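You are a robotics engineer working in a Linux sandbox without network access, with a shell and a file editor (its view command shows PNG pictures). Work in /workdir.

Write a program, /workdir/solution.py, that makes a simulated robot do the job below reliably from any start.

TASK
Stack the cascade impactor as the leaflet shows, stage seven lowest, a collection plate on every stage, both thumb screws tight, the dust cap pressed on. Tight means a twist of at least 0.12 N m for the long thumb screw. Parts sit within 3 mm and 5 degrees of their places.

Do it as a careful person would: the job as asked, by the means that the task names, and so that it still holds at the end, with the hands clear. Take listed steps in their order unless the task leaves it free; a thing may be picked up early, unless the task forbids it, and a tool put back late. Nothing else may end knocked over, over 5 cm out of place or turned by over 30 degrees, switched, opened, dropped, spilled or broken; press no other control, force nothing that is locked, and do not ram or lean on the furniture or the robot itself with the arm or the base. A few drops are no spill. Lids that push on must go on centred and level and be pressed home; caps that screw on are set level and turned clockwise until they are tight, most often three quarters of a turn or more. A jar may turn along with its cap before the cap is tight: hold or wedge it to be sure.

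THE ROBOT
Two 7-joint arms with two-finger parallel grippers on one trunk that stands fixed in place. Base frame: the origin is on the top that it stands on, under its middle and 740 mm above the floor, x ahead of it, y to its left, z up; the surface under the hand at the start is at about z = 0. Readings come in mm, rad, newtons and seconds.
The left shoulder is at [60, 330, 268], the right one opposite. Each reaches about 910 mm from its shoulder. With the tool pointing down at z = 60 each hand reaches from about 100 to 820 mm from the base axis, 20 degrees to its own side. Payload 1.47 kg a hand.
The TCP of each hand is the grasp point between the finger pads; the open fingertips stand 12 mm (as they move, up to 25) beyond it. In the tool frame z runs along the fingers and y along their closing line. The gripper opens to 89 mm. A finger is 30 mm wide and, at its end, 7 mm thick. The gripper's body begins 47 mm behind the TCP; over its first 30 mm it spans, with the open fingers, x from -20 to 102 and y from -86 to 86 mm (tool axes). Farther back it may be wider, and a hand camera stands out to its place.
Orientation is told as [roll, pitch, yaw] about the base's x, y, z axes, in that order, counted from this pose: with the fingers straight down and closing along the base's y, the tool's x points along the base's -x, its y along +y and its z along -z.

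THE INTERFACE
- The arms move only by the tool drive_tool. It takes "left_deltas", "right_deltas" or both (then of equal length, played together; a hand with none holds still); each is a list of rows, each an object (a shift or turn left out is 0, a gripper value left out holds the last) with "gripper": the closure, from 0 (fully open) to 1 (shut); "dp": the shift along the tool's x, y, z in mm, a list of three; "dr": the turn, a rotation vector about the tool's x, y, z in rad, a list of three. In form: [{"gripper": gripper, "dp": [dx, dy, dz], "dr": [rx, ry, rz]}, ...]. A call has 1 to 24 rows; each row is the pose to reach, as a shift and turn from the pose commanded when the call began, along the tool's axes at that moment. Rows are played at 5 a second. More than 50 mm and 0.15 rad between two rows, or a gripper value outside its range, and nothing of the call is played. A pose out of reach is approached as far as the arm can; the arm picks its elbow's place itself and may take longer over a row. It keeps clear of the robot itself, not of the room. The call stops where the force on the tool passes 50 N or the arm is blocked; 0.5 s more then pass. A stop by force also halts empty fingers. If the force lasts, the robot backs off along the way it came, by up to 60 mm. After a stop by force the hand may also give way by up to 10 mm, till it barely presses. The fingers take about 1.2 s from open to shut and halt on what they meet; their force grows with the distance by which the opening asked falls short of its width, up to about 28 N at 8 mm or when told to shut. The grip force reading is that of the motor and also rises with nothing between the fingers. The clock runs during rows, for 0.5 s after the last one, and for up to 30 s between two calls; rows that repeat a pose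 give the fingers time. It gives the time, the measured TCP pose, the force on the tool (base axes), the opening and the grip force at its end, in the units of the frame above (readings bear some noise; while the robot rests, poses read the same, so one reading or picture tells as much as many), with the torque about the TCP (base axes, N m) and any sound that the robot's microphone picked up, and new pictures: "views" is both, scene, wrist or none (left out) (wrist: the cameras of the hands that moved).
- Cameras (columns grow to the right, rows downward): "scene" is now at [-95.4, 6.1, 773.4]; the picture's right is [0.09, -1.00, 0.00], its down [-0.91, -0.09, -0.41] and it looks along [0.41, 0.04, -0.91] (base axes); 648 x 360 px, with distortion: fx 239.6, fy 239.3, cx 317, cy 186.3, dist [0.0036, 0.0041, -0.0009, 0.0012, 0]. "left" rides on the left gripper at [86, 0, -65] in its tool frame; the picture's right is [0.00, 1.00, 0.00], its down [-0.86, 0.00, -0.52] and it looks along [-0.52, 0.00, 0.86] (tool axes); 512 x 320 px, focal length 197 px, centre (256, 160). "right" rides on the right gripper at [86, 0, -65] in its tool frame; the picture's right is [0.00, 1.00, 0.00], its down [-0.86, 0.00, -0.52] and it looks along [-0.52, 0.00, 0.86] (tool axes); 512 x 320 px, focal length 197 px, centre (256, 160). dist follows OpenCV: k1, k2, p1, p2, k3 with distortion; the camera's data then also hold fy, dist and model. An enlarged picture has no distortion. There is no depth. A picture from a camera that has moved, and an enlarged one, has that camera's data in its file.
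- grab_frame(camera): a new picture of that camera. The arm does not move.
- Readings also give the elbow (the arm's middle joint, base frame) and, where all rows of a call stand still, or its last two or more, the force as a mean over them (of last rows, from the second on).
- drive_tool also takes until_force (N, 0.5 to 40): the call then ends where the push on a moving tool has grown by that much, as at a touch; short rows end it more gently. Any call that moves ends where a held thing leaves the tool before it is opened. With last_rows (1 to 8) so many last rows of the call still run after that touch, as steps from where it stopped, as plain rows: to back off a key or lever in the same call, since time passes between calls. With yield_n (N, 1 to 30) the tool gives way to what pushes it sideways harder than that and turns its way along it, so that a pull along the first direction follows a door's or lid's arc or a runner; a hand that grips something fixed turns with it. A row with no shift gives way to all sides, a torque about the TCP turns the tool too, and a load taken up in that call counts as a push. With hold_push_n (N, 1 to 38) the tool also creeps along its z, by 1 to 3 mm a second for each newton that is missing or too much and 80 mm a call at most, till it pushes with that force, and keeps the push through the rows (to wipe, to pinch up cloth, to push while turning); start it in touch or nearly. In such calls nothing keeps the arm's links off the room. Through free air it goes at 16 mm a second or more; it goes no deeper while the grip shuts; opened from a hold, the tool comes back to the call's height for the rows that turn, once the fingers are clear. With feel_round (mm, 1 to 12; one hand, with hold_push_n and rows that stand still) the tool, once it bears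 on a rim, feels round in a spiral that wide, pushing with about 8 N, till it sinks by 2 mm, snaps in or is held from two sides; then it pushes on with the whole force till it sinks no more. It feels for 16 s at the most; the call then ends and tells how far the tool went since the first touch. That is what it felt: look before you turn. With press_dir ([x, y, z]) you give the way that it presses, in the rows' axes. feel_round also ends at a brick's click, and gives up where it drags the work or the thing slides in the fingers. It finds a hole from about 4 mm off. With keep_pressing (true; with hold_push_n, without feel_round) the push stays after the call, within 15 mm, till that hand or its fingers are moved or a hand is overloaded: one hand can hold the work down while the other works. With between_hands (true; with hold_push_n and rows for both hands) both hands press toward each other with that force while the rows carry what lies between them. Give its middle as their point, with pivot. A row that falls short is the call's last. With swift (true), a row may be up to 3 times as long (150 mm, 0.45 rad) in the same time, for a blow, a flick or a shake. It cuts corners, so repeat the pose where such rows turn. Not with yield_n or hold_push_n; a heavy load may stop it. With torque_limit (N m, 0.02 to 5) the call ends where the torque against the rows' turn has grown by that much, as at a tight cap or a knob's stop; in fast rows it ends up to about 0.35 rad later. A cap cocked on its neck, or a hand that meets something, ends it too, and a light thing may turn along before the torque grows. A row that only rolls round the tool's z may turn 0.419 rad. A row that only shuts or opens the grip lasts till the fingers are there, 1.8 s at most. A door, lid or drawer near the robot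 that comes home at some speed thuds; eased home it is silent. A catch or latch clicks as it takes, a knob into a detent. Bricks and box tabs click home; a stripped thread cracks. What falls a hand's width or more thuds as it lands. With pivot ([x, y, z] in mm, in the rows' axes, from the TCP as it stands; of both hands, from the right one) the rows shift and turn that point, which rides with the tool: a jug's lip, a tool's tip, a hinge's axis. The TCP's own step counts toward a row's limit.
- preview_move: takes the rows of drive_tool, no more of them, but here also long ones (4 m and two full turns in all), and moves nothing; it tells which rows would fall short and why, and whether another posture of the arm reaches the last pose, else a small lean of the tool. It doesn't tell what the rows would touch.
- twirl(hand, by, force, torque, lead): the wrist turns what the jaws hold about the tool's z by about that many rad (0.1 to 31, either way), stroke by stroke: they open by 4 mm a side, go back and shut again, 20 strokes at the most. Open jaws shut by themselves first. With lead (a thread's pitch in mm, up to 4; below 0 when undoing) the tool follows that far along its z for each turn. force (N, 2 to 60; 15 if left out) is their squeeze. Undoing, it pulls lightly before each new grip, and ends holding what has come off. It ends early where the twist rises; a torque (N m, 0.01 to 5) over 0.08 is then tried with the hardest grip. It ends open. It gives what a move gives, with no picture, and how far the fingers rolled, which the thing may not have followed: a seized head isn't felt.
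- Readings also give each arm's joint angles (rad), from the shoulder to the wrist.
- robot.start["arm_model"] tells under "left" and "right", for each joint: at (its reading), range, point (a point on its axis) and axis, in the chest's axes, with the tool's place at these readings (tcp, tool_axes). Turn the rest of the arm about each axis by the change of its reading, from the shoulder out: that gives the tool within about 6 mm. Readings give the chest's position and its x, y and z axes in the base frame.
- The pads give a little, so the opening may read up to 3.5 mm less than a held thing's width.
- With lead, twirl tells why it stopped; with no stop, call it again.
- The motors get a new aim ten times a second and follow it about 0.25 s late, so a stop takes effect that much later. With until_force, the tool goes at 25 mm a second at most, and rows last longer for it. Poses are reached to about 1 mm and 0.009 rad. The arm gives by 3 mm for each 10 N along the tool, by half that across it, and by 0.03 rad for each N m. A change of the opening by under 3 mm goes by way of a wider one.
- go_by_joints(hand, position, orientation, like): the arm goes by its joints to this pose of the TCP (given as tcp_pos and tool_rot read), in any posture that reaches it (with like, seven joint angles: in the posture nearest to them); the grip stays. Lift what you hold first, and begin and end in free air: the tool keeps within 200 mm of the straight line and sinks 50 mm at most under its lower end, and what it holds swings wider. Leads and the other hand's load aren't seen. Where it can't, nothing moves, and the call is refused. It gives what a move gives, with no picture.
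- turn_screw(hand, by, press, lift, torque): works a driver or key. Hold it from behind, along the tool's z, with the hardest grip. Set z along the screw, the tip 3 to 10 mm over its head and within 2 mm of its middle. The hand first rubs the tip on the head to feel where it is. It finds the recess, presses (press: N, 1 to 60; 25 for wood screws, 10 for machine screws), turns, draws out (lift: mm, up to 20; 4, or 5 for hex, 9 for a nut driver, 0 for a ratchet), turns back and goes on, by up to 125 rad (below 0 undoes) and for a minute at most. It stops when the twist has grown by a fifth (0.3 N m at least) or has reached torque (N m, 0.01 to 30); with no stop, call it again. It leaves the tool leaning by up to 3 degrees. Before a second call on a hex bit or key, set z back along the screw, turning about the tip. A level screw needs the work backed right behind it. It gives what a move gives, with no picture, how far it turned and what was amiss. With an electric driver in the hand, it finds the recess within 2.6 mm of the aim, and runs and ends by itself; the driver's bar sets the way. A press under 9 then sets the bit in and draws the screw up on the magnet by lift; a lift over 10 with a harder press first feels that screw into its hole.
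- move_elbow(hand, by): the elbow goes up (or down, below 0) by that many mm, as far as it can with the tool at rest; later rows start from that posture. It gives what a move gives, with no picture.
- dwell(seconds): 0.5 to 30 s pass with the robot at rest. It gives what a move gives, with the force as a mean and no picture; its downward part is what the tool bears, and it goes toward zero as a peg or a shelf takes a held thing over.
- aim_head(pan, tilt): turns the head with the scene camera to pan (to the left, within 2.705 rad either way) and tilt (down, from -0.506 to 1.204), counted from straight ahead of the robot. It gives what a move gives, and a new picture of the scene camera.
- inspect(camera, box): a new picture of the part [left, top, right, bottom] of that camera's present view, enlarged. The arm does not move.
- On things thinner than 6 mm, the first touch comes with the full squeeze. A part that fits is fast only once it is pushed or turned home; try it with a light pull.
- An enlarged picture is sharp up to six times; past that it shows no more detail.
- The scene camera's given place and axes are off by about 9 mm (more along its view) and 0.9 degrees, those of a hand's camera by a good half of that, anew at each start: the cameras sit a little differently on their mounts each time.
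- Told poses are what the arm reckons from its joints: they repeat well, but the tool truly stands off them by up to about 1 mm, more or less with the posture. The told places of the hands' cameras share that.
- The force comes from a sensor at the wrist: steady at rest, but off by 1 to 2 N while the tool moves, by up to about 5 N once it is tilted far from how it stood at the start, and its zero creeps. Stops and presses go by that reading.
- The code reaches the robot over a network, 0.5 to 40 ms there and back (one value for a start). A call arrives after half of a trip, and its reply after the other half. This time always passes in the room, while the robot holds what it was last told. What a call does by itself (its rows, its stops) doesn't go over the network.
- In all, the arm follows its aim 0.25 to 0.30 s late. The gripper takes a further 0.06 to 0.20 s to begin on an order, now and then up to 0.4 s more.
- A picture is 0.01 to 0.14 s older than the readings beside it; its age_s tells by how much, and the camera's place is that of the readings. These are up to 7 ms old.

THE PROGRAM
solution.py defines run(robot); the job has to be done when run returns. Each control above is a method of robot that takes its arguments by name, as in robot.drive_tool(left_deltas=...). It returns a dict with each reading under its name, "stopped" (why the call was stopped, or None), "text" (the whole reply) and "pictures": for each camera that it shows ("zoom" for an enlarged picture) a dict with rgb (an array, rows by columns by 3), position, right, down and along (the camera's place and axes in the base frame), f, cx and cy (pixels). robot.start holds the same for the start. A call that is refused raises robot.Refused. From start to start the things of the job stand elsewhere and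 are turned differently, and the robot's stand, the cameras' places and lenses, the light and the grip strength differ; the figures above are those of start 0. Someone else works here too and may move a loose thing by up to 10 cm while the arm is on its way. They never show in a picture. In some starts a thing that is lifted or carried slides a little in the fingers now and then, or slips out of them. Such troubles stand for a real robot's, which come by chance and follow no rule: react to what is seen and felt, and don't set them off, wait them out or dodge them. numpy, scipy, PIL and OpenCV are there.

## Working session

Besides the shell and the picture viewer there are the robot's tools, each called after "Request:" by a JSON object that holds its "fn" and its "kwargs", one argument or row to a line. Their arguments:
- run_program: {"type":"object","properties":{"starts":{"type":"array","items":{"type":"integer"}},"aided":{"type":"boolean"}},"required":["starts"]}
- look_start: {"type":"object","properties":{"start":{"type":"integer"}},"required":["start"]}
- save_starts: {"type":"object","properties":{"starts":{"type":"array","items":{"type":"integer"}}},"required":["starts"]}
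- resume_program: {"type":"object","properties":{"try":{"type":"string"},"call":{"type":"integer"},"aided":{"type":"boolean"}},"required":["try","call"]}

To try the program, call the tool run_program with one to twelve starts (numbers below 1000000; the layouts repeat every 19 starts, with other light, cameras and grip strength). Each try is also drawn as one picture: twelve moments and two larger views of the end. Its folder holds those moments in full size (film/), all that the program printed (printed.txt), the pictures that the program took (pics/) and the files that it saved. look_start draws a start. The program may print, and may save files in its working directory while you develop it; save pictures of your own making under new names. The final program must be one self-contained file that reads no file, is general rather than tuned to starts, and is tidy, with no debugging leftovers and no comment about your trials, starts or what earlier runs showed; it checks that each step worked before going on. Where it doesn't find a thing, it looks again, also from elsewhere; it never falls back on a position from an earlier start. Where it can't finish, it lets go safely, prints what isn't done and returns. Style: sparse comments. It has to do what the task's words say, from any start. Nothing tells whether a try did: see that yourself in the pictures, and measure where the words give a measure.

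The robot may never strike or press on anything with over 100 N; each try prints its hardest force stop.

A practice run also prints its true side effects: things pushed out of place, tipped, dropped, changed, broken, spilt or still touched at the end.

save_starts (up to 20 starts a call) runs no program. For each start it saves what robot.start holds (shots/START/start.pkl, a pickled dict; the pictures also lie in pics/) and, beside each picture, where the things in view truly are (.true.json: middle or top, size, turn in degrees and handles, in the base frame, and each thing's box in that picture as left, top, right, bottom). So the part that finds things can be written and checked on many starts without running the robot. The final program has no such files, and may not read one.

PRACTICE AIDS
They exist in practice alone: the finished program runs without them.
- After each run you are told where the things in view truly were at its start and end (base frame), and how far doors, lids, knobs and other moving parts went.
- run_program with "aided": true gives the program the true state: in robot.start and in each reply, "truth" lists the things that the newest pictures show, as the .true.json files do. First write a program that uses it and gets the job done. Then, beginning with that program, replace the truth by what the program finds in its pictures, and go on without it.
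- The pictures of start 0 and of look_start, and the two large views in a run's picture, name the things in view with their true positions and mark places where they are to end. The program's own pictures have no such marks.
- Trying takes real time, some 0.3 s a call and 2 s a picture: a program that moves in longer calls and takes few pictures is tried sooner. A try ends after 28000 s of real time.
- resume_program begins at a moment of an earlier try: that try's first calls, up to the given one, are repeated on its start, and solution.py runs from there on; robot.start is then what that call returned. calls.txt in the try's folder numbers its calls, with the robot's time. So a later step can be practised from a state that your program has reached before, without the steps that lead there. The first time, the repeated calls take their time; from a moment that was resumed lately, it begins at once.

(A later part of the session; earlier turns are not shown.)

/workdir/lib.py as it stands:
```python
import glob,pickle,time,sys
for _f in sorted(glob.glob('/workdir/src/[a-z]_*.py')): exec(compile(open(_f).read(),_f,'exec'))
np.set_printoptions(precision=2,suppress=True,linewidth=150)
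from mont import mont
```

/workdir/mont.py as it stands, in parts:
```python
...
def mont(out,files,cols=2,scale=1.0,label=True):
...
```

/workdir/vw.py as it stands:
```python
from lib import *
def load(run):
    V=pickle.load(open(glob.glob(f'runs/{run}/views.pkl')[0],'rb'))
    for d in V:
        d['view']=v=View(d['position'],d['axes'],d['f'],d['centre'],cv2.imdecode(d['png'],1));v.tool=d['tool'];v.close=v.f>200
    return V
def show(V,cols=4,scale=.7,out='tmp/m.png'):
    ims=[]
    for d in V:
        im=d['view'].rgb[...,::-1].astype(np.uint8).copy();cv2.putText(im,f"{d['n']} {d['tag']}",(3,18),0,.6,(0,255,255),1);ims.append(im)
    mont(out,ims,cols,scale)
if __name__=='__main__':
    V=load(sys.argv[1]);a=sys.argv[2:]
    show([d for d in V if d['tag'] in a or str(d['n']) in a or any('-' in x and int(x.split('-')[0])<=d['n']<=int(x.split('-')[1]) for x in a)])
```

View /workdir/runs/036_start73/film.png

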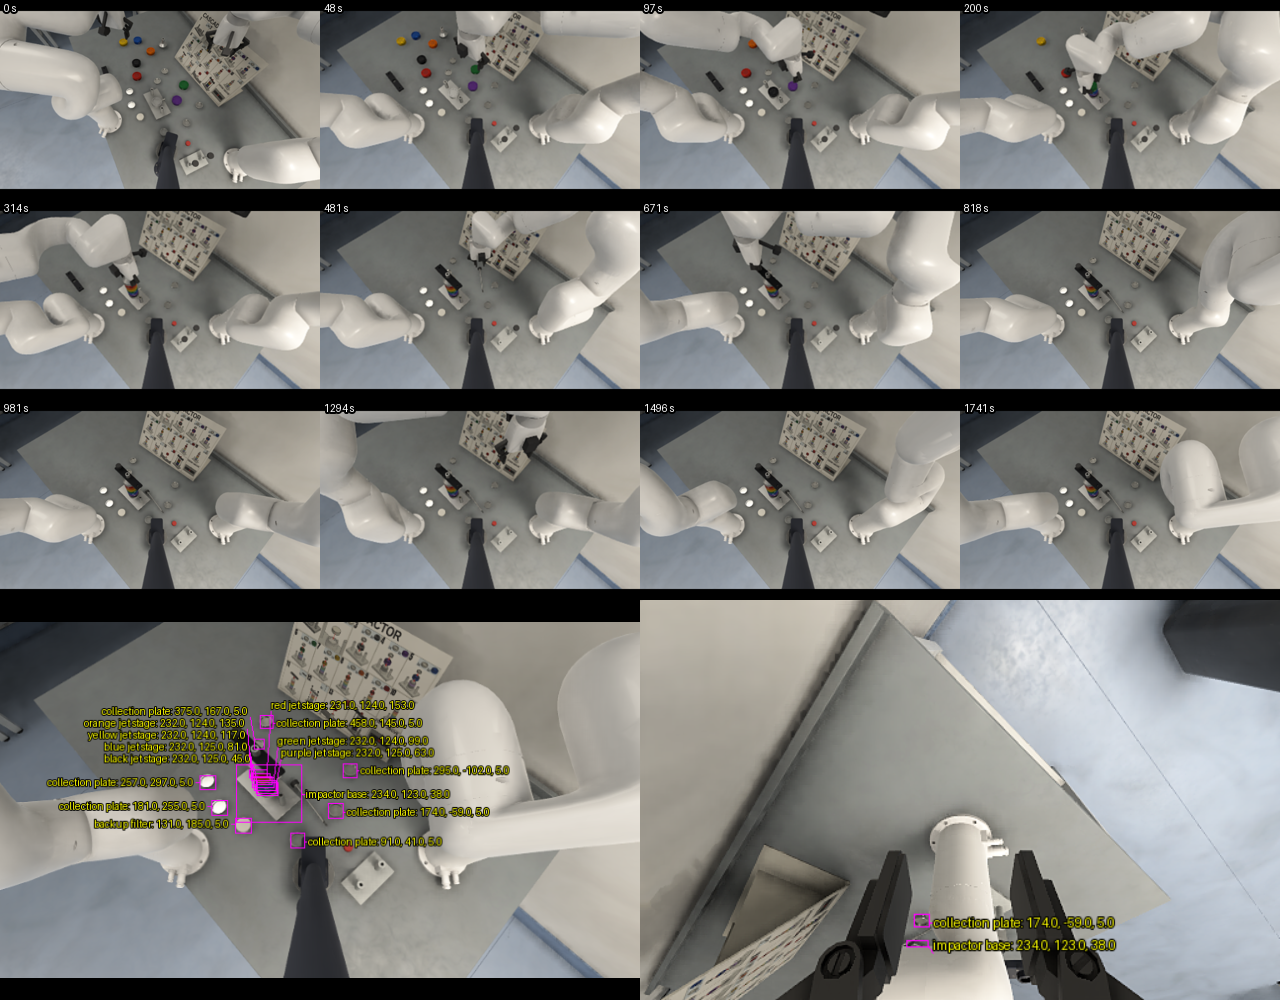

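View /workdir/runs/036_start220/film.png

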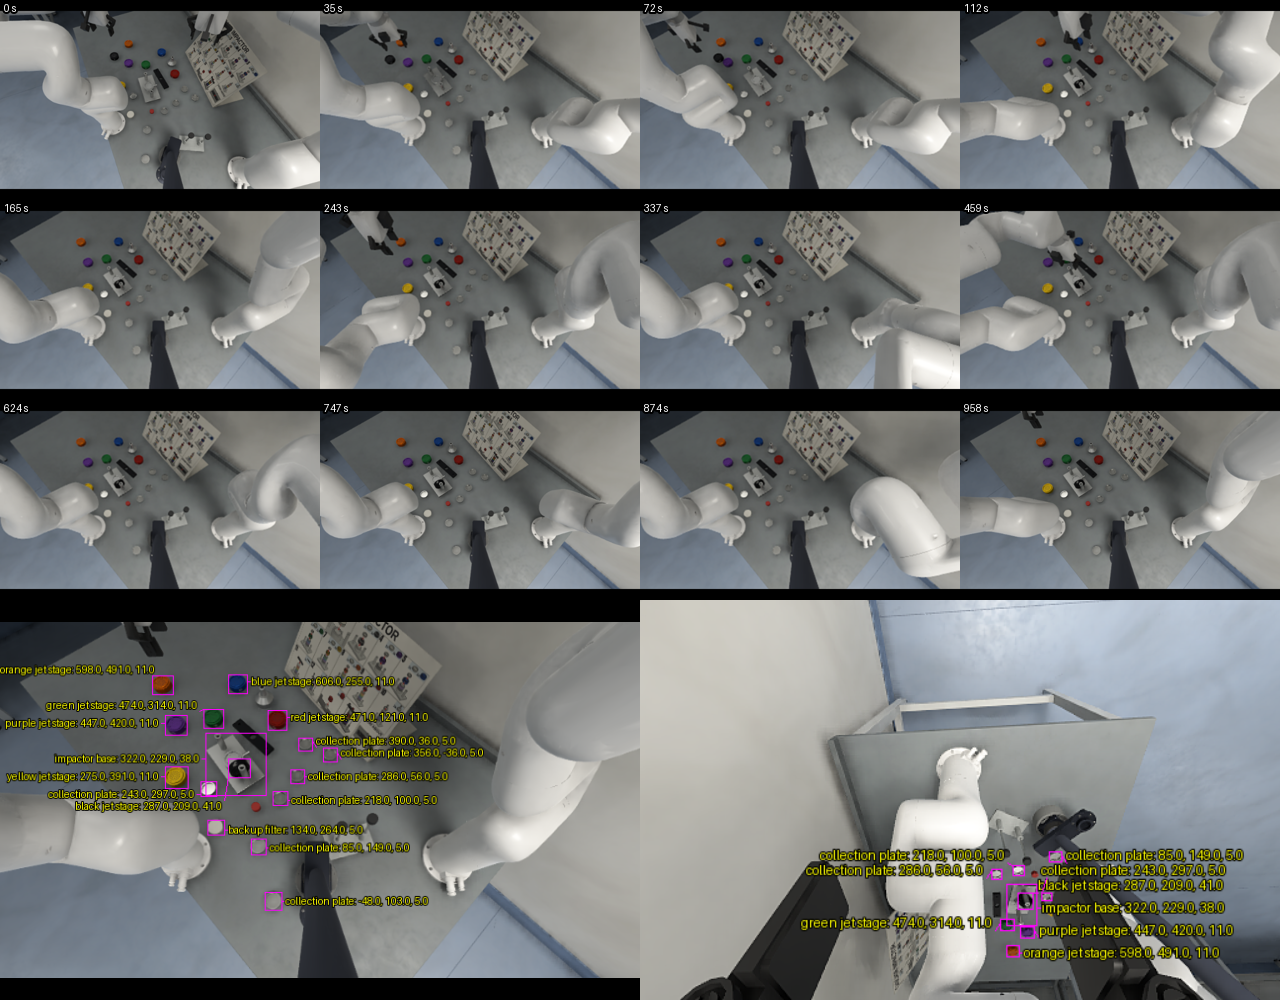

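```bash
cd /workdir; cat dev/hooks.py | head -90; for s in 209 212; do echo == $s; tail -n 12 runs/036_start$s/debug.txt | cut -c1-400; done
```

```text
import pickle,time,traceback,sys
np.set_printoptions(precision=2,suppress=True,linewidth=400,legacy='1.25')
_log=open('debug.txt','w');_V=[];_S={'n':0,'truth':None}
def DEBUG(*a): print(_S['n'],*[round(float(x),2) if isinstance(x,(float,np.floating)) else x for x in a],file=_log,flush=True)
_call=Arm.call
def _c(self,control,**a):
    try: r=_call(self,control,**a)
    except Blocked as e:
        DEBUG('REFUSED',self.hand,str(e)[:90],self.joints,np.array(a.get('like',0)));raise
    except Dropped as e:
        _S['n']+=1;DEBUG('DROPPED',control,self.hand,e,self.pose[0]);raise
    _S['n']+=1
    x=[l for l in r['text'].split('\n') if l and not l.startswith(('left_','right_','chest','head','time','truth')) and 'joints allow' not in l and 'f, cx and cy' not in l and 'every row is in reach' not in l]
    if x and control!='grab_frame': DEBUG('   *',control,self.hand,' | '.join(x)[:400])
    if r.get('truth') and control=='grab_frame': _S['truth']=list(r['truth'])
    if r.get('truth') and control=='inspect' and _S['truth'] is not None: _S['truth']=_S['truth']+[t for t in r['truth'] if not any(u['name']==t['name'] and u['centre']==t['centre'] for u in _S['truth'])]
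    return r
Arm.call=_c
_pic=Arm.picture
def _p(self,box=None):
    v=_pic(self,box);f=sys._getframe(1)
    if f.f_code.co_name=='close_up': f=f.f_back
    _V.append(dict(n=_S['n'],tag=f.f_code.co_name,hand=self.hand,position=v.position,axes=v.axes,f=v.f,centre=v.centre,tool=v.tool,offset=self.camera_offsets[-1],truth=_S['truth'] if box is None else None,
        load=self.load and (self.load.thing.name,self.load.at,self.load.axes),png=cv2.imencode('.png',v.rgb.astype(np.uint8))[1]))
    return v
Arm.picture=_p
def _save(j):
    pickle.dump(_V,open('views.pkl','wb'))
    print('cpu %.0f'%time.process_time())
_K={k.name:k for k in (BASE,STAGE,PLATE,FILTER,CONE,YOKE,SCREW,CAP)}
def _t(t): return {**t.__dict__,'kind':t.kind.name}
def _u(d):
    t=Thing(_K[d['kind']],d['at']);t.__dict__.update({**d,'kind':t.kind});return t
def _state(j):
    s=dict(things=[_t(t) for t in j.things],stack=[_t(t) for t in j.stack],rest={k:getattr(j,k) for k in('fixtures','screw_stand','cells','unseen','on_table','leaflet')},
      arms=[dict(d={k:getattr(a,k) for k in('aim','opening','mount','calibrated','camera_offsets')},load=a.load and (_t(a.load.thing),a.load.at,a.load.axes)) for a in j.arms],
      readings={k:v for k,v in j.readings.items() if k not in('pictures','truth')},n=_S['n'])
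    pickle.dump(s,open(f"state{_S['n']}.pkl",'wb'));return 'STATE'
def _restore(robot,s):
    pic=dict(position=np.zeros(3),right=[1.,0,0],down=[0,1.,0],along=[0,0,1.],f=197.0,cx=256,cy=160,rgb=np.zeros((320,512,3),np.uint8))
    robot.start.update({**s['readings'],**robot.start,'pictures':{'left':pic,'right':pic}})
    j=Job(robot);j.things=[_u(d) for d in s['things']];j.stack=[_u(d) for d in s['stack']];j.__dict__.update(s['rest']);_S['n']=s['n']
    for a,d in zip(j.arms,s['arms']):
        a.__dict__.update(d['d'])
        if d['load']: a.load=Load(_u(d['load'][0]),(np.zeros(3),np.eye(3)),*d['load'][1:])
    return j
def truth(j,arm):
    r=arm.call('inspect',camera=arm.hand,box=[216,150,296,250])
    DEBUG('T',*[(t['name'][-5:],*map(int,t['centre'][:2]),int(t['yaw']),t['tilt'],*map(int,t['foot_top_z'])) for t in r.get('truth',[]) if t['name'][-4:] in('crew','yoke','cone',' cap','base')])
_MISS=[]
def MISS(): return _MISS.pop(0) if _MISS else 0
== 209
617 over right 0.0 cost 0.92 [ 1.17  0.18 -0.01  1.76  0.    1.2  -0.15]
618 load [-0.13  0.   28.6 ] [-0.52  0.13 28.7 ] 0.43 [-0.85  0.08 28.88] -0.01 0.49
619 locate [270.88 154.39 222.  ] [ 1.28 -1.62  0.  ] 0.0 0.64
623    * drive_tool right stopped in row 22 (right hand): the force on the tool changed by as much as was asked; the commanded pose now lies on the row's line, as far along as the tool got
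623 cap 1.4 [-0.1 -0.4  1.3]
625 STATE
630 locate [272.17 152.77 211.  ] [-1.16  1.79  0.  ] 0.0 0.43
634    * drive_tool left stopped in row 13 (left hand): the force on the tool changed by as much as was asked; the commanded pose now lies on the row's line, as far along as the tool got
635    * drive_tool left heard: snap
635 pressed -1.15 [-3.6  5.6 21.1]
636    * drive_tool left stopped in row 4 (left hand): the held thing left the tool; the commanded pose is now the measured one
636 STATE
== 212
647 grip True 24.1 28.1 [0.4 0.9 0.5] [ 0.01 -0.26  0.18]
650 over left 0.0 cost 0.91 [ 1.1  -0.92 -0.01  2.69 -0.01  1.37  0.05]
651 load [ 0.11  0.   29.1 ] [ 0.63  0.29 28.66] 0.45 [-0.03  0.23 29.1 ] -0.01 0.51
652 locate [165.56 130.48 222.  ] [-1.01  0.97  0.  ] 0.0 0.64
657    * drive_tool left stopped in row 21 (left hand): the force on the tool changed by as much as was asked; the commanded pose now lies on the row's line, as far along as the tool got
657 cap 1.94 [-0.2  1.2  1.4]
659 STATE
663 locate [164.55 131.44 211.  ] [-0.13  0.49  0.  ] 0.0 0.42
667    * drive_tool left stopped in row 11 (left hand): the force on the tool changed by as much as was asked; the commanded pose now lies on the row's line, as far along as the tool got
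668    * drive_tool left heard: snap
668 pressed -0.45 [-1.5  3.8 21. ]
669 STATE
```

```bash
cd /workdir; cat src/h_job.py
```

```text
# ---------------------------------------------------------------- the job

STACKED = ['filter'] + [name for colour in STAGE_ORDER for name in (f'{colour} stage', 'plate')] + ['cone']
TIGHT = 0.18
BASE_SHIFT = 43.0
YOKE_TOP = SEAT_HEIGHT + len(STAGE_ORDER) * STAGE_PITCH + CONE_SHOULDER + YOKE.height
SCREW_START, SCREW_HOME, CAP_DEPTH = 71.0, 65.3, 11.0


def kind_of(name):
    return {'filter': FILTER, 'plate': PLATE, 'cone': CONE}.get(name, STAGE)


def limited(vector, length):
    return unit(vector) * min(norm(vector), length)


class Job(Recovery):
    @property
    def base(self):
        return self.find('base')[0]

    def stacked(self, kind):
        return [thing for thing in self.stack if thing.kind is kind]

    def seat(self):
        """The middle of the shoulder on which the next stage rests."""
        stages = self.stacked(STAGE)
        return stages[-1].at + STAGE_PITCH * UP if stages else self.base.at + SEAT_HEIGHT * UP

    def locate(self, arm, outline, at, yaw=0.0, slack=8, sweep=0.0, depth=1.5):
        """The place and turn of an outline on the stack, whose height is known."""
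        view = arm.close_up(at + outline[:, 0] @ turn(2, yaw).T, slack + 3)
        found, axes, score = view.fit(outline, at, turn(2, yaw), slack, depth, (0, 0, sweep))
        DEBUG('locate', at, found - at, round(yaw_of(axes) - wrap(yaw), 3), score)
        if score < 0.18:
            raise Trouble('the stack is not as it should be')
        return found, yaw_of(axes)

    def locate_seat(self, arm):
        at = self.locate(arm, spigot(0), self.seat(), slack=8 if self.stack else 25)[0]
        if not self.stacked(STAGE):
            self.base.at[:2], self.base.rough = at[:2], False
        return at

    def locate_base(self, arm):
        self.locate_seat(arm)
        self.base.yaw = self.locate(arm, FOOTPRINT, self.base.at, self.base.yaw, 3, 0.45)[1]

    def fetch(self, name, kind, goal, yaws=lambda: YAWS, lift=HOVER):
        """Brings a part over its place, handing it on by way of the table where one grasp cannot do it."""
        for _ in range(3):
            placers = self.placers(kind, goal(), yaws(), lift)
            arm = next((arm for arm in self.arms if arm.load), None) or self.pick(name, placers)
            extra = min([cost for (taker, lean), cost in placers.items()
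                         if taker is arm and abs(lean - arm.load.lean) < 0.1], default=np.inf)
            direct = kind is SCREW or extra <= RELAY_COST + 2 * arm.load.thing.relayed
            for _ in range(4 * int(direct)):
                way = self.plan_release([arm], arm.load, goal(), yaws(), lift)
                if way and self.approach(way):
                    DEBUG('over', arm.hand, round(arm.load.lean, 2), 'cost %.2f' % way.cost, way.postures[0])
                    return arm, yaw_of(way.axes)
            self.set_aside(arm, self.placers(kind, goal(), yaws(), lift) if direct else placers)
        raise Trouble(f'the {name} could not be brought to its place')

    def site_cost(self, at):
        """How hard it is to work on a stack at this place."""
        base, here = self.base, self.base.at
        base.at = at
        ways = [self.plan_release(self.arms, ideal_load(STAGE, 0), at + z * UP, YAWS[::2]) for z in (34, 90, 125, 160)]
        ways += [self.plan_grasp(Thing(SCREW, self.post(side) + SCREW_HOME * UP), self.arms) for side in (1, -1)]
        base.at = here
        return np.mean([min(way.cost, 3) if way else 3 for way in ways])

    def reach_post(self, lag):
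        """Brings a hand over one of the base's posts, by preference the one that lags more."""
        def planner():
            ways = [(self.plan_grasp(Thing(POST, self.post(side)), self.arms, lean), norm(lag(side)) / 5)
                    for side in (1, -1) for lean in (0.0, -0.2, 0.25, -0.4)]
            return min(ways, key=lambda entry: entry[0].cost - entry[1] if entry[0] else np.inf)[0]

        way = self.reach(planner, POST.width + FINGER_GAP)
        self.scan(way.arm.picture(), False)
        self.locate_base(way.arm)
        return way, min((1, -1), key=lambda side: apart(self.post(side), way.tcp))

    def drag_post(self, way, side, by):
        arm = way.arm
        if not self.grasp(arm, Thing(POST, self.post(side)), way.axes):
            return self.failed_ways.append(way)
        self.base.at, self.base.relayed = self.base.at + 0.7 * self.drag(arm, POST, by, 25), True
        self.locate_base(arm)

    def ease_base(self):
        """Walks the base a little way off an arm's column, where it stands too near to be worked on."""
        nearest = min(apart(self.post(side), shoulder(hand)) for side in (-1, 0, 1) for hand in SIDE)
        if self.base.relayed or nearest > 150:
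            return
        self.base.rough = False
        way, side = self.reach_post(lambda side: np.zeros(3))
        here, yaw, blocks = self.base.at.copy(), self.base.yaw, self.blocks(self.base)
        rim = rectangle(85, 45, 5)[:, 0] @ turn(2, yaw).T
        sites = [at for at in here + BASE_SHIFT * heading(YAWS) if block_distance(at + rim, blocks).min() > 8]
        site = min([here] + sites, key=self.site_cost)

        def lag(end):
            return site + end * POST_SPAN * heading(self.base.yaw + wrap(yaw - self.base.yaw, np.pi)) - self.post(end)

        DEBUG('ease', here, site - here, way.arm.hand, way.cost, way.axes[2, 0])
        for _ in range(6):
            by = limited(lag(side), np.clip(BASE_SHIFT / 2 + norm(lag(side)) - norm(lag(-side)), 0, BASE_SHIFT))
            if norm(by) < 6:
                return
            self.drag_post(way, side, by)
            if max(norm(lag(1)), norm(lag(-1))) < 9:
                return
            way, side = self.reach_post(lag)

    def prepare(self):
        if self.cells is None:
            self.survey()
        for arm in self.arms:
            with suppress(Blocked):
                if not arm.calibrated:
                    self.calibrate(arm)
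        with suppress(Blocked):
            self.ease_base()

    def make_way(self):
        """Moves parts off that the growing stack would hem in."""
        for level, name in enumerate(STACKED + ['yoke', 'cap']):
            things = [t for t in self.named(name) if apart(t.at, self.base.at) < 150 and not t.relayed]
            if not things or name == 'plate' or level <= len(self.stack):
                continue
            thing, fixtures = things[0], self.fixtures
            height = SEAT_HEIGHT + level * STAGE_PITCH / 2 if name in STACKED else YOKE_TOP + 20
            self.fixtures = fixtures + [block(self.base.at, height, 31)]
            if thing.kind is CAP:
                self.fixtures.append(block(self.base.at, height, 3, (74, 16), self.base.yaw))
            later = [self.plan_grasp(thing, self.arms, lean) for lean in (0.0, -0.2)]
            self.fixtures = fixtures
            now = self.plan_grasp(thing, self.arms)
            hemmed_in = now and all(not way or way.cost > now.cost + 1.3 for way in later)
            if hemmed_in and len(self.free_spots(thing.kind, [now.arm])) > 2:
                DEBUG('make way', name, now.cost, [way and way.cost for way in later])
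                placers = self.placers(thing.kind, self.base.at + 160 * UP, YAWS, HOVER)
                self.set_aside(self.pick(name, {}), placers)

    def stack_part(self, name):
        kind = kind_of(name)
        if kind is STAGE:
            self.make_way()
        inlay = kind in (PLATE, FILTER)
        rest = LUG_HEIGHT * UP * inlay
        arm, yaw = self.fetch(name, kind, lambda: self.seat() + rest)
        for _ in range(4):
            self.check_load(arm)
            self.look_past_load(arm)
            goal = self.locate_seat(arm) + rest
            # the play of each joint is used to keep the stack plumb
            plumb = limited((self.base.at - goal) * [0.7, 0.7, 0], 0 if inlay else 0.45)
            gap = self.lower(arm, goal + plumb, yaw, 5 if inlay else 8)
            DEBUG('placed', name, 'gap', gap, arm.read('force'), arm.pose[0] + arm.pose[1] @ arm.load.at - goal, 'drift', (goal - self.base.at)[:2])
            if gap > (2.2 if inlay else 3):
                arm.shift((HOVER - gap) * UP, step=15)
                continue
            thing = self.let_go(arm)
            at = self.locate(arm, kind.outline, goal)[0]
            if apart(at, goal) < 1.7:
                thing.at = np.r_[at[:2], (self.seat() + rest)[2]]
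                return self.stack.append(thing)
            thing.at = at + 2 * UP
            if not self.take(arm, thing, arm.aim[1]):
                break
        raise Trouble(f'the {name} does not go into its seat')

    def look_past_load(self, arm):
        """Where the load hides what is below it, shifts the hand along its closing line to the freer side."""
        if arm.load.thing.kind is YOKE or arm.load.lean > 0.1:
            tcp, axes = arm.aim
            places = tcp + np.outer([85, -85, 60, -60], axes[:, 1])
            q, reached = follow(arm.hand, np.array([arm.joints] * 4), places, axes)
            costs = np.where(reached, crowding(self.space(arm).clearance(q)), np.inf) + awkwardness(q) + [0, 0, 1, 1]
            if costs.min() < np.inf:
                arm.move(places[costs.argmin()])

    def fit_yoke(self):
        base, cone = self.base, self.stacked(CONE)[0]
        arm, yaw = self.fetch('yoke', YOKE, lambda: cone.at + CONE_SHOULDER * UP, lambda: base.yaw + YAWS[::12])
        for _ in range(4):
            self.look_past_load(arm)
            self.check_load(arm)
            goal = self.locate(arm, CONE.outline, cone.at)[0] + CONE_SHOULDER * UP
            foot, base.yaw = self.locate(arm, FOOTPRINT, base.at, base.yaw, 3, 0.12)
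            base.at[:2], cone.at[:2] = foot[:2], goal[:2]
            yaw += wrap(base.yaw - yaw, np.pi)
            gap = self.lower(arm, goal, yaw, 33)
            DEBUG('placed yoke gap', gap, arm.read('force'), arm.pose[0] + arm.pose[1] @ arm.load.at - goal, 'drift', (goal - base.at)[:2])
            if gap < 5:
                yoke = self.let_go(arm)
                yoke.at = cone.at + CONE_SHOULDER * UP
                yoke.yaw = self.locate(arm, YOKE.outline, yoke.at, base.yaw, 3, 0.12)[1]
                return self.stack.append(yoke)
            arm.shift((HOVER - gap) * UP, step=8)
        raise Trouble('the yoke does not go over the tube')

    def post(self, side):
        return self.base.at + side * POST_SPAN * heading(self.base.yaw)

    def hole(self, side):
        yoke = self.stacked(YOKE)[0]
        return yoke.at + side * POST_SPAN * heading(yoke.yaw) + YOKE.height * UP

    def enter_yoke(self, arm, side, yaw):
        """Threads the held screw through the yoke, which would tip unfelt if the tip missed the hole."""
        def see_yoke(at, axes, slack):
            view = arm.close_up(at + YOKE.outline[:, 0] @ axes.T)
            return view.fit(YOKE.outline, at, axes, slack, 0, (0, 0.12, 0.12))[:2]

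        yoke = self.stacked(YOKE)[0]
        for nudge in (0, 0, 0.7, -0.7, 1.4, -1.4):
            self.check_load(arm)
            arm.move(*arm.load.tool_pose(self.hole(side) + (24 + 16 * min(arm.load.lean, 0)) * UP, yaw), step=10)
            at, axes = see_yoke(yoke.at, turn(2, yoke.yaw), 3)
            yoke.yaw = yaw_of(axes)
            view = arm.close_up(self.hole(side) + np.outer([0, 55], UP), 12)
            self.check_tip(arm, view, 4)
            hole, _, score = view.fit(YOKE_HOLE, self.hole(side), np.eye(3), 5, pivot=np.zeros(3))
            DEBUG('hole', hole, score, hole - self.hole(side), axes[2, 0])
            if score < 0.2:
                continue
            aim = hole + nudge * heading(yaw)
            arm.move(*arm.load.tool_pose(aim + 2.5 * UP, yaw), step=5)
            arm.settle(arm.load.at, aim, 0.2)
            if arm.shift(-6.5 * UP, step=0.8, until_force=3):
                tipped = side * (axes - see_yoke(at, axes, 0.5)[1])[2, 0]
                DEBUG('tipped', tipped * 100)
                if tipped < 0.045 and arm.shift(-25 * UP, step=2, until_force=3):
                    return aim
            arm.move(arm.load.tool_pose(aim + 30 * UP, yaw)[0], step=3)
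        raise Trouble('the screw does not go through the yoke')

    def insert_screw(self, side):
        arm, yaw = self.fetch('screw', SCREW, lambda: self.post(side) + SCREW_HOME * UP, lift=170)
        hole = self.enter_yoke(arm, side, yaw)
        post = hole * [1, 1, 0] + limited((self.post(side) - hole) * [1, 1, 0], 2)
        for aim in post + np.vstack([np.zeros(3), 2.5 * heading(YAWS[::6]), 5 * heading(YAWS[1::3])]):
            tip = aim + (POST_HEIGHT + 4) * UP
            axes = spin(np.cross(UP, unit(hole - tip))) @ arm.load.tool_pose(tip, yaw)[1]
            arm.move(tip - axes @ arm.load.at, axes, step=4, until_force=4)
            if arm.height_over(tip) < 3:
                arm.shift(-14 * UP, step=1, until_force=4)
            DEBUG('post', arm.height_over(post), arm.read('force'), (self.post(side) - hole)[:2])
            if abs(arm.height_over(post) - SCREW_START + 0.5) < 2.6:
                self.stack.append(Thing(SCREW, np.r_[hole[:2], SCREW_START]))
                return self.let_go(arm, 80)
            arm.shift(max(-arm.height_over(tip), 3) * UP, step=3)
        arm.move(*arm.load.tool_pose(hole + 30 * UP, yaw), step=4)
        raise Trouble('the screw does not find its post')

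    def screw_at(self, side):
        return min(self.stacked(SCREW), key=lambda thing: apart(thing.at, self.post(side)))

    def reach_knob(self, screw):
        """Puts open fingers round a knob; gives the arm and the angles between which its hand can roll."""
        way = self.reach(lambda: self.plan_grasp(screw, self.arms), SCREW.width + FINGER_GAP)
        arm = way.arm
        view = arm.close_up(screw.at + SCREW.outline[:, 0], SCREW.border)
        seen = examine(view, SCREW, screw.at, 10)
        DEBUG('knob', arm.hand, screw.at, seen and (seen.at, seen.score), arm.joints)
        if seen and apart(seen.at, screw.at) < 5:
            screw.at = seen.at
        tcp = grasp_pose(SCREW, screw.at, DOWN)
        if not (arm.move(tcp + 20 * UP, step=15) and arm.move(tcp, step=4, until_force=5)):
            raise Trouble('the knob is not where it should be')
        arm.settle(np.zeros(3), tcp, 0.5)
        angles, sign = np.linspace(-2.8, 2.8, 57), joint_signs(arm.hand)[6]
        clear = self.space(arm, screw).clearance(np.c_[np.tile(arm.joints[:6], (57, 1)), sign * angles]) > 3
        now = np.argmin(np.abs(angles - sign * arm.joints[6]))
        ends = []
        for onward in (-1, 1):
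            free = angles[now::onward][np.logical_and.accumulate(clear[now::onward])]
            playable = (end for end in free[::-4] if arm.can_play(arm.roll_rows(end + 0.1 * onward)))
            ends.append(next(playable, angles[now]))
        DEBUG('roll range', ends)
        if ends[1] - ends[0] < 1:
            self.failed_ways.append(way)
            raise Trouble('no room to turn the knob')
        return arm, *ends

    def run_down(self, side):
        """Spins a screw in with long, light strokes until it is nearly home."""
        screw = self.screw_at(side)
        arm, first, last = self.reach_knob(screw)
        while screw.at[2] > SCREW_HOME + 0.5:
            stroke = min(last - first, (screw.at[2] - SCREW_HOME - 0.3) / THREAD_PITCH * 2 * np.pi)
            arm.roll(first, SCREW.width + 8)
            if not arm.roll(first + stroke, SCREW.width - 3, torque_limit=0.08):
                break
            screw.at[2] -= stroke / (2 * np.pi) * THREAD_PITCH
            arm.grip(SCREW.width + 8)
            arm.shift(-stroke / (2 * np.pi) * THREAD_PITCH * UP)
        DEBUG('run down to', screw.at[2])
        arm.grip(SCREW.width + FINGER_GAP)
        arm.shift(80 * UP, step=15)

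    def tighten(self, side):
        screw = self.screw_at(side)
        arm, first, last = self.reach_knob(screw)
        tcp, turned, tight = arm.aim[0], 0, False
        while turned < 45 and not tight:
            arm.move(tcp)
            arm.roll(first + 0.3, SCREW.width + 8)
            tight = arm.twirl(last - first - 0.5, TIGHT if turned < 20 else 0.8 * TIGHT)
            turned += last - first - 0.5
        arm.grip(SCREW.width + FINGER_GAP)
        arm.shift(50 * UP, step=15)
        screw.at[2] = SCREW_HOME
        proud = self.touch_top(arm, screw.at + SCREW.height * UP)
        screw.at[2] += np.clip(proud, 0, SCREW_START - SCREW_HOME)
        DEBUG('tight', tight, turned, 'proud', proud)
        arm.shift(70 * UP, step=15)
        if not tight or proud > 2.5:
            raise Trouble('the screw is not tight')

    def touch_top(self, arm, top):
        """Touches a part with the shut fingers, and tells how much higher it is than it should be."""
        tcp = top + fingertip(4) * UP
        arm.grip(4)
        if arm.move(tcp + 25 * UP, step=15) and arm.move(tcp + 7 * UP, step=5, until_force=3):
            arm.shift(-12 * UP, step=0.8, until_force=3)
        return arm.pose[0][2] - tcp[2]

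    def put_cap(self):
        cone = self.stacked(CONE)[0]
        arm, yaw = self.fetch('cap', CAP, lambda: cone.at + (CONE.height - CAP_DEPTH) * UP)
        for _ in range(4):
            self.check_load(arm)
            self.look_past_load(arm)
            goal = self.locate(arm, TUBE_TOP, cone.at + CONE.height * UP, depth=0)[0] - CAP_DEPTH * UP
            gap = self.lower(arm, goal, yaw, CAP_DEPTH + 3)
            DEBUG('cap', gap, arm.read('force'))
            if gap < CAP_DEPTH / 2:
                cap = self.let_go(arm)
                cap.at = goal
                return self.stack.append(cap)
            arm.shift((HOVER - gap) * UP, step=15)
        raise Trouble('the cap does not go over the tube')

    def press_cap(self):
        cap = self.stacked(CAP)[0]
        arm = self.reach(lambda: self.plan_grasp(cap, self.arms), 50).arm
        top = self.locate(arm, CAP.outline, cap.at, depth=0)[0] + CAP.height * UP
        if self.touch_top(arm, top) < CAP_DEPTH / 2:
            arm.drive([{}] * 10, hold_push_n=22)
        proud, push = arm.pose[0][2] - fingertip(4) - top[2], arm.read('force')[2]
        DEBUG('pressed', proud, arm.read('force'))
        arm.shift(HOVER * UP, step=15)
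        if abs(proud) > 3 or push < 15:
            raise Trouble('the cap is not home')

    def review_stack(self, name):
        """Looks whether the stack is still in its place, and whether the next part has come to lie on it."""
        arms = [arm for arm in self.arms if arm.calibrated and not arm.load]
        if not arms:
            return
        base, cones = self.base, self.stacked(CONE)
        crown, top = (TUBE_TOP, cones[0].at + CONE.height * UP) if cones else (spigot(0), self.seat())
        poses = [(top + 150 * UP, down(yaw, lean), -lean) for yaw in YAWS for lean in (0, -0.2)]
        arm = self.reach(lambda: self.plan(arms, poses, hand_spheres(60), 0), 60).arm
        whole = np.vstack([crown + np.outer([1, 0, 0], top[2] * UP), FOOTPRINT])
        view = arm.picture()
        fits = [view.fit(whole, base.at + by, turn(2, base.yaw), 16, 0, (0, 0, 0.5))
                for by in grid(*[np.arange(-105, 106, 30)] * 2, [0])]
        unmoved = view.fit(whole, base.at, turn(2, base.yaw), 6, 0, (0, 0, 0.05))
        for at, axes, _ in [unmoved] + sorted(fits, key=lambda fit: -fit[2])[:2]:
            at = at + top[2] * UP
            seen, _, score = arm.close_up(at + crown[:, 0]).fit(crown, at, np.eye(3), 6, 1.5)
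            DEBUG('review', top, seen, base.yaw, yaw_of(axes), score)
            if score > 0.33:
                twist = wrap(yaw_of(axes) - base.yaw)
                for thing in self.stack + [base] if apart(seen, top) > 3 else []:
                    thing.at, thing.yaw = np.r_[seen[:2], top[2]] + turn(2, twist) @ (thing.at - top), thing.yaw + twist
                break
        self.scan(view, False)
        if name in STACKED:
            kind = kind_of(name)
            at = self.seat() + 3 * UP
            seen = examine(arm.close_up(at + kind.outline[:, 0], 25), kind, at, 20, 2)
            DEBUG('on top', seen and (seen.name, seen.at, seen.score))
            if seen and seen.name == name and seen.score > 0.3:
                seen.relayed = True
                self.things.append(seen)

    def free_hands(self, keep=None):
        """Lifts the hands clear, and puts down what they still hold."""
        for arm in self.arms:
            arm.aim = arm.pose
            if arm.load and arm.call('dwell', seconds=1.5) and not arm.holds():
                if arm.load.thing.kind in SECTIONS:
                    self.fallen, self.fell_at = arm.load.thing, arm.pose[0] * [1, 1, 0]
                arm.load = None
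                self.doubt(arm.pose[0])
            if not arm.load and arm.opening < 30:
                arm.grip(min(arm.read('grip_width') + FINGER_GAP, FULL_OPENING))
            for _ in range(5):
                if self.space(arm).clearance(arm.joints)[0] < 10 and arm.pose[0][2] < 400 or arm.pose[0][2] < 130:
                    arm.shift(45 * UP, step=5)
        for arm in self.arms:
            if arm.load and arm.load.thing is self.fallen:
                self.put_fallen_down(arm)
            elif arm.load and arm.load.thing.kind is not keep:
                self.set_aside(arm, {})

    def attempt(self, name, step):
        done, self.failed_ways = len(self.stack), []
        for trial in range(6):
            try:
                if trial:
                    self.free_hands(keep=SCREW)
                    with suppress(Blocked):
                        self.review_stack(name)
                if self.fallen and (trial < 3 or not self.named(self.fallen.name)):
                    self.recover()
                self.fallen = None
                return len(self.stack) > done or step()
            except Trouble as trouble:
                print(f'{name}: {trouble}')
                DEBUG('TROUBLE', name, trouble)
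        raise Trouble('gave up after six attempts')

    def give_up(self):
        try:
            self.free_hands()
        except Trouble:
            for arm in self.arms:
                if arm.load:
                    arm.load = None
                    arm.shift(-arm.pose[0][2] * UP, step=5, until_force=3)
                    arm.grip(FULL_OPENING)
                    arm.shift(HOVER * UP)

    def steps(self):
        steps = [('survey', self.prepare)] + [(name, partial(self.stack_part, name)) for name in STACKED]
        steps.append(('yoke', self.fit_yoke))
        for side in (1, -1):
            steps += [('screw', partial(self.insert_screw, side)), ('screwing in', partial(self.run_down, side))]
        steps += [('tightening', partial(self.tighten, side)) for side in (-1, 1)]
        return steps + [('cap', self.put_cap), ('pressing the cap', self.press_cap)]


def run(robot):
    job = Job(robot)
    steps = job.steps()
    try:
        while steps:
            job.attempt(*steps[0])
            del steps[0]
            DEBUG(_state(job))
        print('The impactor is assembled.')
    except Trouble as trouble:
        print(f"Stopped: {trouble}. Not done: {', '.join(name for name, _ in steps)}.")
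        job.give_up()
```

```bash
cd /workdir; cat src/g_recovery.py
```

```text
# ---------------------------------------------------------------- parts that have fallen

RIGHTING_LEANS = [-0.5, -0.25, 0.0, 0.25, 0.5, 0.75, 0.9, 1.02]
ON_ITS_SIDE, SCREW_LYING = 1.62, 1.51


def righting_grasps(thing, waist, up):
    """The (tcp, axes, cost, load) of grasps that stand a fallen part up, or else lay it down to be taken anew."""
    kind, hand, tip = thing.kind, fingers_for(thing.kind), fingertip(thing.kind.width)
    goals, least_lean, lying = {0.0: 0.65}, RIGHTING_LEANS[0], ON_ITS_SIDE
    if kind is SCREW:
        goals, least_lean, lying = {0.0: 0.01}, -0.8, SCREW_LYING
    if up[2] < 0.4:
        goals.update({lying: 0.06, -lying: 0.06})
    contacts = grid(np.arange(-8, 9, 2.0), [0], tip - np.arange(-1, 8.0))

    def lowest(lean):
        return (hand[:, :3] @ down(0, lean)[2] - hand[:, 3]).min() - contacts @ down(0, lean)[2]

    grasps = []
    for yaw, lean, goal in product(bearing(up) + YAWS, RIGHTING_LEANS, goals):
        along, across, upward = up @ turn(2, yaw)
        last_lean = np.clip(lean + wrap(goal - np.arctan2(along, upward)), least_lean, RIGHTING_LEANS[-1])
        axes = down(yaw, lean)
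        level = axes @ down(0, last_lean).T
        miss, rest = norm(up @ level - turn(1, goal) @ UP), waist_height(kind, up @ level)
        off_the_table = np.minimum(lowest(lean) + waist[2], lowest(last_lean) + rest) > 2.5
        hold = np.where(off_the_table, tip - contacts[:, 2] - np.abs(contacts[:, 0]) / 4, -np.inf)
        if miss < goals[goal] and abs(across) < 0.45 and off_the_table.any() and (kind is not SCREW or last_lean < 0.3):
            tcp = waist - axes @ contacts[hold.argmax()]
            cost = abs(lean) + 1.5 * abs(last_lean) + 2 * miss + 3 * abs(goal) + 6 * abs(across) - hold.max() / 8
            grasps.append((tcp, axes, cost, Load(thing, (tcp, axes), waist - rest * level[:, 2], level, up @ level)))
    return grasps


class Recovery(Handling):
    def in_the_open(self, view, points):
        """Which points of the table a view shows with nothing known on them or before them."""
        clear = self.in_sight(view, points, self.screens() + [0, 0, 0, 3])
        for height in np.arange(0, 160, 12):
            ray = points + (view.position - points) * height / view.position[2]
            clear &= block_distance(ray, self.blocks()) > 8 + height / 10
        return clear

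    def look_round(self, at):
        """Looks at a place from three sides; gives the (support, waist, axis) of the fallen part there, or None."""
        kind, arms, yaws, views = self.fallen.kind, self.arms, YAWS, []
        with suppress(Blocked):
            while len(views) < 3:
                poses = [(at + z * UP + 15 * heading(yaw), down(yaw), z / 100) for yaw in yaws for z in (150, 240)]
                way = self.reach(partial(self.plan, arms, poses, hand_spheres(FULL_OPENING), 0), FULL_OPENING)
                views.append(way.arm.close_up(at, min(kind.size + 20, 60)))
                arms, yaws = [way.arm], yaws[np.abs(wrap(yaws - yaw_of(way.axes))) > 1.4]
        if len(views) < 2:
            return None
        others = [t.at + t.kind.waist * UP for t in self.things + self.stack if t.kind.width == kind.width]
        score, waist, up = tumbled(views, kind, at, np.reshape(others, (-1, 3)))
        DEBUG('round', at, len(views), [round(score, 2)], waist, up, [has_colour(view, waist, self.fallen) for view in views])
        if score < 0.18 or not any(has_colour(view, waist, self.fallen) for view in views):
            return None
        if abs(up[2]) > 0.97 and waist[2] < waist_height(kind, np.sign(up[2]) * UP) + 2.5:
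            up = UP * (np.sign(up[2]) if kind is not CAP else -1 if hollow(views, waist) else 1)
            waist[2] = waist_height(kind, up)
        return score, waist, up

    def search(self):
        """Looks about for the fallen part and gives its pose, unless it stands ready to be taken."""
        thing, tried, poses = self.fallen, [], []
        self.unseen = np.maximum(self.unseen, np.exp(-apart(self.cells, self.fell_at) / 300))
        self.doubt(self.fell_at)
        for _ in range(4):
            view = not poses and self.look_elsewhere()
            if not view or len(self.named(thing.name)) >= self.lacking(thing.name):
                break
            for at in strays(view, thing, self.fell_at, partial(self.in_the_open, view)):
                if all(apart(at, place) > 30 for place in tried) and all(pose[0] < 0.26 for pose in poses):
                    poses += filter(None, [self.look_round(at)])
                    tried.append(at)
        return max(poses, key=lambda pose: pose[0], default=None)

    def plan_righting(self, grasps):
        kind = self.fallen.kind
        return self.plan(self.arms, [grasp[:3] for grasp in grasps], fingers_for(kind), max(HOVER, kind.size + 35))

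    def take_fallen(self, waist, up):
        """Lifts the fallen part, and gives the arm that holds it."""
        kind, grasps = self.fallen.kind, righting_grasps(self.fallen, waist, up)
        way = self.reach(partial(self.plan_righting, grasps), kind.width + FINGER_GAP)
        arm, height = way.arm, way.arm.aim[0][2]
        DEBUG('righting', way.arm.hand, way.cost, len(grasps), np.arcsin(way.axes[2, 0]), next(load for tcp, _, _, load in grasps if tcp is way.tcp).lean, way.postures[0])
        if not self.grasp(arm, Thing(kind, waist), way.axes, way.tcp):
            self.failed_ways.append(way)
            raise Trouble(f'the fallen {self.fallen.name} could not be taken up')
        arm.load = next(load for tcp, _, _, load in grasps if tcp is way.tcp)
        arm.shift((height - way.tcp[2]) * UP, step=12)
        return arm

    def lay_out(self, arm):
        """Lays the held screw so that a hand gets at its knob end-on, and gives the knob's place."""
        for spot, yaw in product(self.free_spots(YOKE, [arm]), YAWS):
            axis = turn(2, yaw) @ arm.load.up
            knob = spot + 70 * axis * [1, 1, 0]
            if self.room(YOKE, spot, np.array([yaw])) > 6:
                onward = self.plan_righting(righting_grasps(self.fallen, knob + SCREW.width / 2 * UP, axis))
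                way = onward and onward.cost < 3.3 and self.plan_release([arm], arm.load, knob, [yaw])
                if way and self.approach(way):
                    DEBUG('lay out', knob, axis, onward.cost, way.cost)
                    self.lower(arm, knob, yaw, 10)
                    self.let_go(arm)
                    return knob
        raise Blocked('no room to lay the screw out')

    def put_fallen_down(self, arm):
        if self.fallen.kind is SCREW:
            self.fell_at = self.lay_out(arm)
        else:
            self.set_aside(arm, {})
            self.fell_at = self.things.pop().at

    def recover(self):
        """Finds the part that has fallen, and stands it up where it has toppled; a screw stays in the hand."""
        thing, pose = self.fallen, self.search()
        for _ in range(6):
            if not pose:
                return
            _, self.fell_at, up = pose
            if up[2] == 1:
                return self.things.append(Thing(thing.kind, self.fell_at * [1, 1, 0], colour=thing.colour))
            if thing.kind is SCREW and not self.plan_righting(righting_grasps(thing, self.fell_at, up)):
                self.fell_at += self.pull_clear(Thing(ROD, (self.fell_at - 85 * up) * [1, 1, 0], bearing(up)))
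            else:
                arm = self.take_fallen(self.fell_at, up)
                if thing.kind is SCREW and arm.load.up[2] > 0.9:
                    return
                self.put_fallen_down(arm)
            pose = self.look_round(self.fell_at + 12 * UP) or self.search()
        raise Trouble(f'the {thing.name} does not stay upright')
```

```bash
cd /workdir; cat > endm.py <<'E'
import sys,glob
from vw import *
ims=[]
for r in sys.argv[1:]:
    V=load(r)
    sel=[d for d in V if d['tag']=='reach_knob'][-2:]+[V[-1]]
    for d in sel:
        im=d['view'].rgb[...,::-1].astype(np.uint8).copy();im=cv2.resize(im,(256,200));cv2.putText(im,f"{r[9:]} {d['n']} {d['tag']}",(3,14),0,.45,(0,255,255),1);ims.append(im)
mont('tmp/m.png',ims,6,1)
E
OMP_NUM_THREADS=1 python3 endm.py 036_start209 036_start210 036_start212 036_start214 036_start215 036_start217 036_start69; for s in 209 210 212 214 215 217 69 71 73; do echo == $s; grep -E "^[0-9]+ (post|tipped|run down|pressed|TROUBLE)" runs/036_start$s/debug.txt | cut -c1-110 | tr '\n' ';'; echo; done
```

```text
== 209
396 tipped -0.02;399 post 72.41 [ 1.4  2.4 -0.7] [0.79 0.28];433 run down to 65.65;526 tipped 1.51;529 post 71.01 [-0.2  1.8  0.7] [-1.61  1.88];563 run down to 65.65;635 pressed -1.15 [-3.6  5.6 21.1];
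== 210
158 TROUBLE purple stage the purple stage sits badly in the fingers;555 tipped 0.13;558 post 72.47 [-1.6 -0.5  1.2] [-1.75  0.74];591 run down to 65.65;701 tipped 0.42;704 post 72.04 [0.2 0.2 0.9] [-1.1   0.02];740 run down to 65.65;817 pressed -1.05 [-6.8  5.4 22.7];
== 212
406 tipped 0.0;409 post 72.05 [1.7 1.6 0.6] [-0.09 -0.44];442 run down to 65.65;509 tipped -0.09;512 post 70.9 [0.8 0.4 0.7] [ 4.4  -2.63];547 run down to 65.65;668 pressed -0.45 [-1.5  3.8 21. ];
== 214
419 tipped 0.29;422 post 71.28 [-0.9  0.4 -0.5] [-1.38  0.09];455 run down to 65.65;517 TROUBLE screw no hand gets there;581 TROUBLE screw no hand gets there;759 TROUBLE screw the screw is nowhere to be seen;864 TROUBLE screw no hand gets there;1053 TROUBLE screw the screw has slipped out;1094 tipped -0.72;1097 post 75.17 [ 0.1 -0.1 -0.2] [-5.93  0.57];1100 post 74.99 [-0.1 -0.1  0.1] [-5.93  0.57];1103 post 75.39 [-0.2 -0.1  0.1] [-5.93  0.57];1106 post 75.33 [ 0.  -0.3  0.3] [-5.93  0.57];1109 post 75.23 [ 0.1 -0.3  0.1] [-5.93  0.57];1112 post 70.21 [ 0.3 -0.4  0.2] [-5.93  0.57];1151 run down to 65.65;1290 pressed -0.25 [-2.5  5.  22.8];
== 215
323 TROUBLE cone the cone has slipped out;450 tipped 0.41;453 post 70.76 [-0.2  4.6  0.2] [-0.01  1.36];486 run down to 65.65;589 tipped 0.01;592 post 70.53 [ 0.6  0.7 -0.5] [-0.47  0.37];625 run down to 65.65;716 pressed -0.95 [-4.6  0.1 21.7];
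== 217
228 TROUBLE blue stage the blue stage has slipped out;512 tipped 0.25;515 post 70.74 [-2.   2.7  0.6] [-0.69  0.73];555 run down to 65.6;716 TROUBLE screw the screw does not stay upright;792 tipped -0.67;795 post 71.85 [-0.7 -0.2  0.7] [-2.08  0.1 ];830 run down to 65.65;954 pressed 0.45 [-5.9  0.2 21.4];
== 69
338 tipped 2.34;341 post 70.81 [0.4 0.6 1. ] [-0.64 -0.23];376 run down to 65.65;429 tipped 0.98;432 post 70.93 [ 0.9 -0.8 -0.2] [-0.19 -0.65];464 run down to 65.65;596 pressed -0.95 [-5.1  1.2 21.1];
== 71
110 TROUBLE black stage the black stage has slipped out;475 tipped 0.13;478 post 70.93 [ 0.8 -0.9  1.1] [-0.36 -0.3 ];511 run down to 65.65;552 TROUBLE screw the screw has slipped out;592 tipped 0.46;595 post 72.73 [ 1.3 -1.1 -0.3] [-0.67 -0.85];628 run down to 65.65;696 TROUBLE cap the cap has slipped out;793 TROUBLE cap the cap is nowhere to be seen;886 TROUBLE cap the cap is nowhere to be seen;977 TROUBLE cap the cap is nowhere to be seen;1068 TROUBLE cap the cap is nowhere to be seen;1163 TROUBLE cap the cap is nowhere to be seen;
== 73
263 TROUBLE yoke the yoke has slipped out;381 TROUBLE screw the screw has slipped out;422 tipped 0.04;425 post 71.1 [ 0.8 -0.2  0.3] [0.99 0.61];460 run down to 65.65;583 TROUBLE screw the screw is nowhere to be seen;690 TROUBLE screw the screw is nowhere to be seen;797 TROUBLE screw the screw is nowhere to be seen;904 TROUBLE screw the screw is nowhere to be seen;1011 TROUBLE screw the screw is nowhere to be seen;1117 TROUBLE screw the screw is nowhere to be seen;
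```

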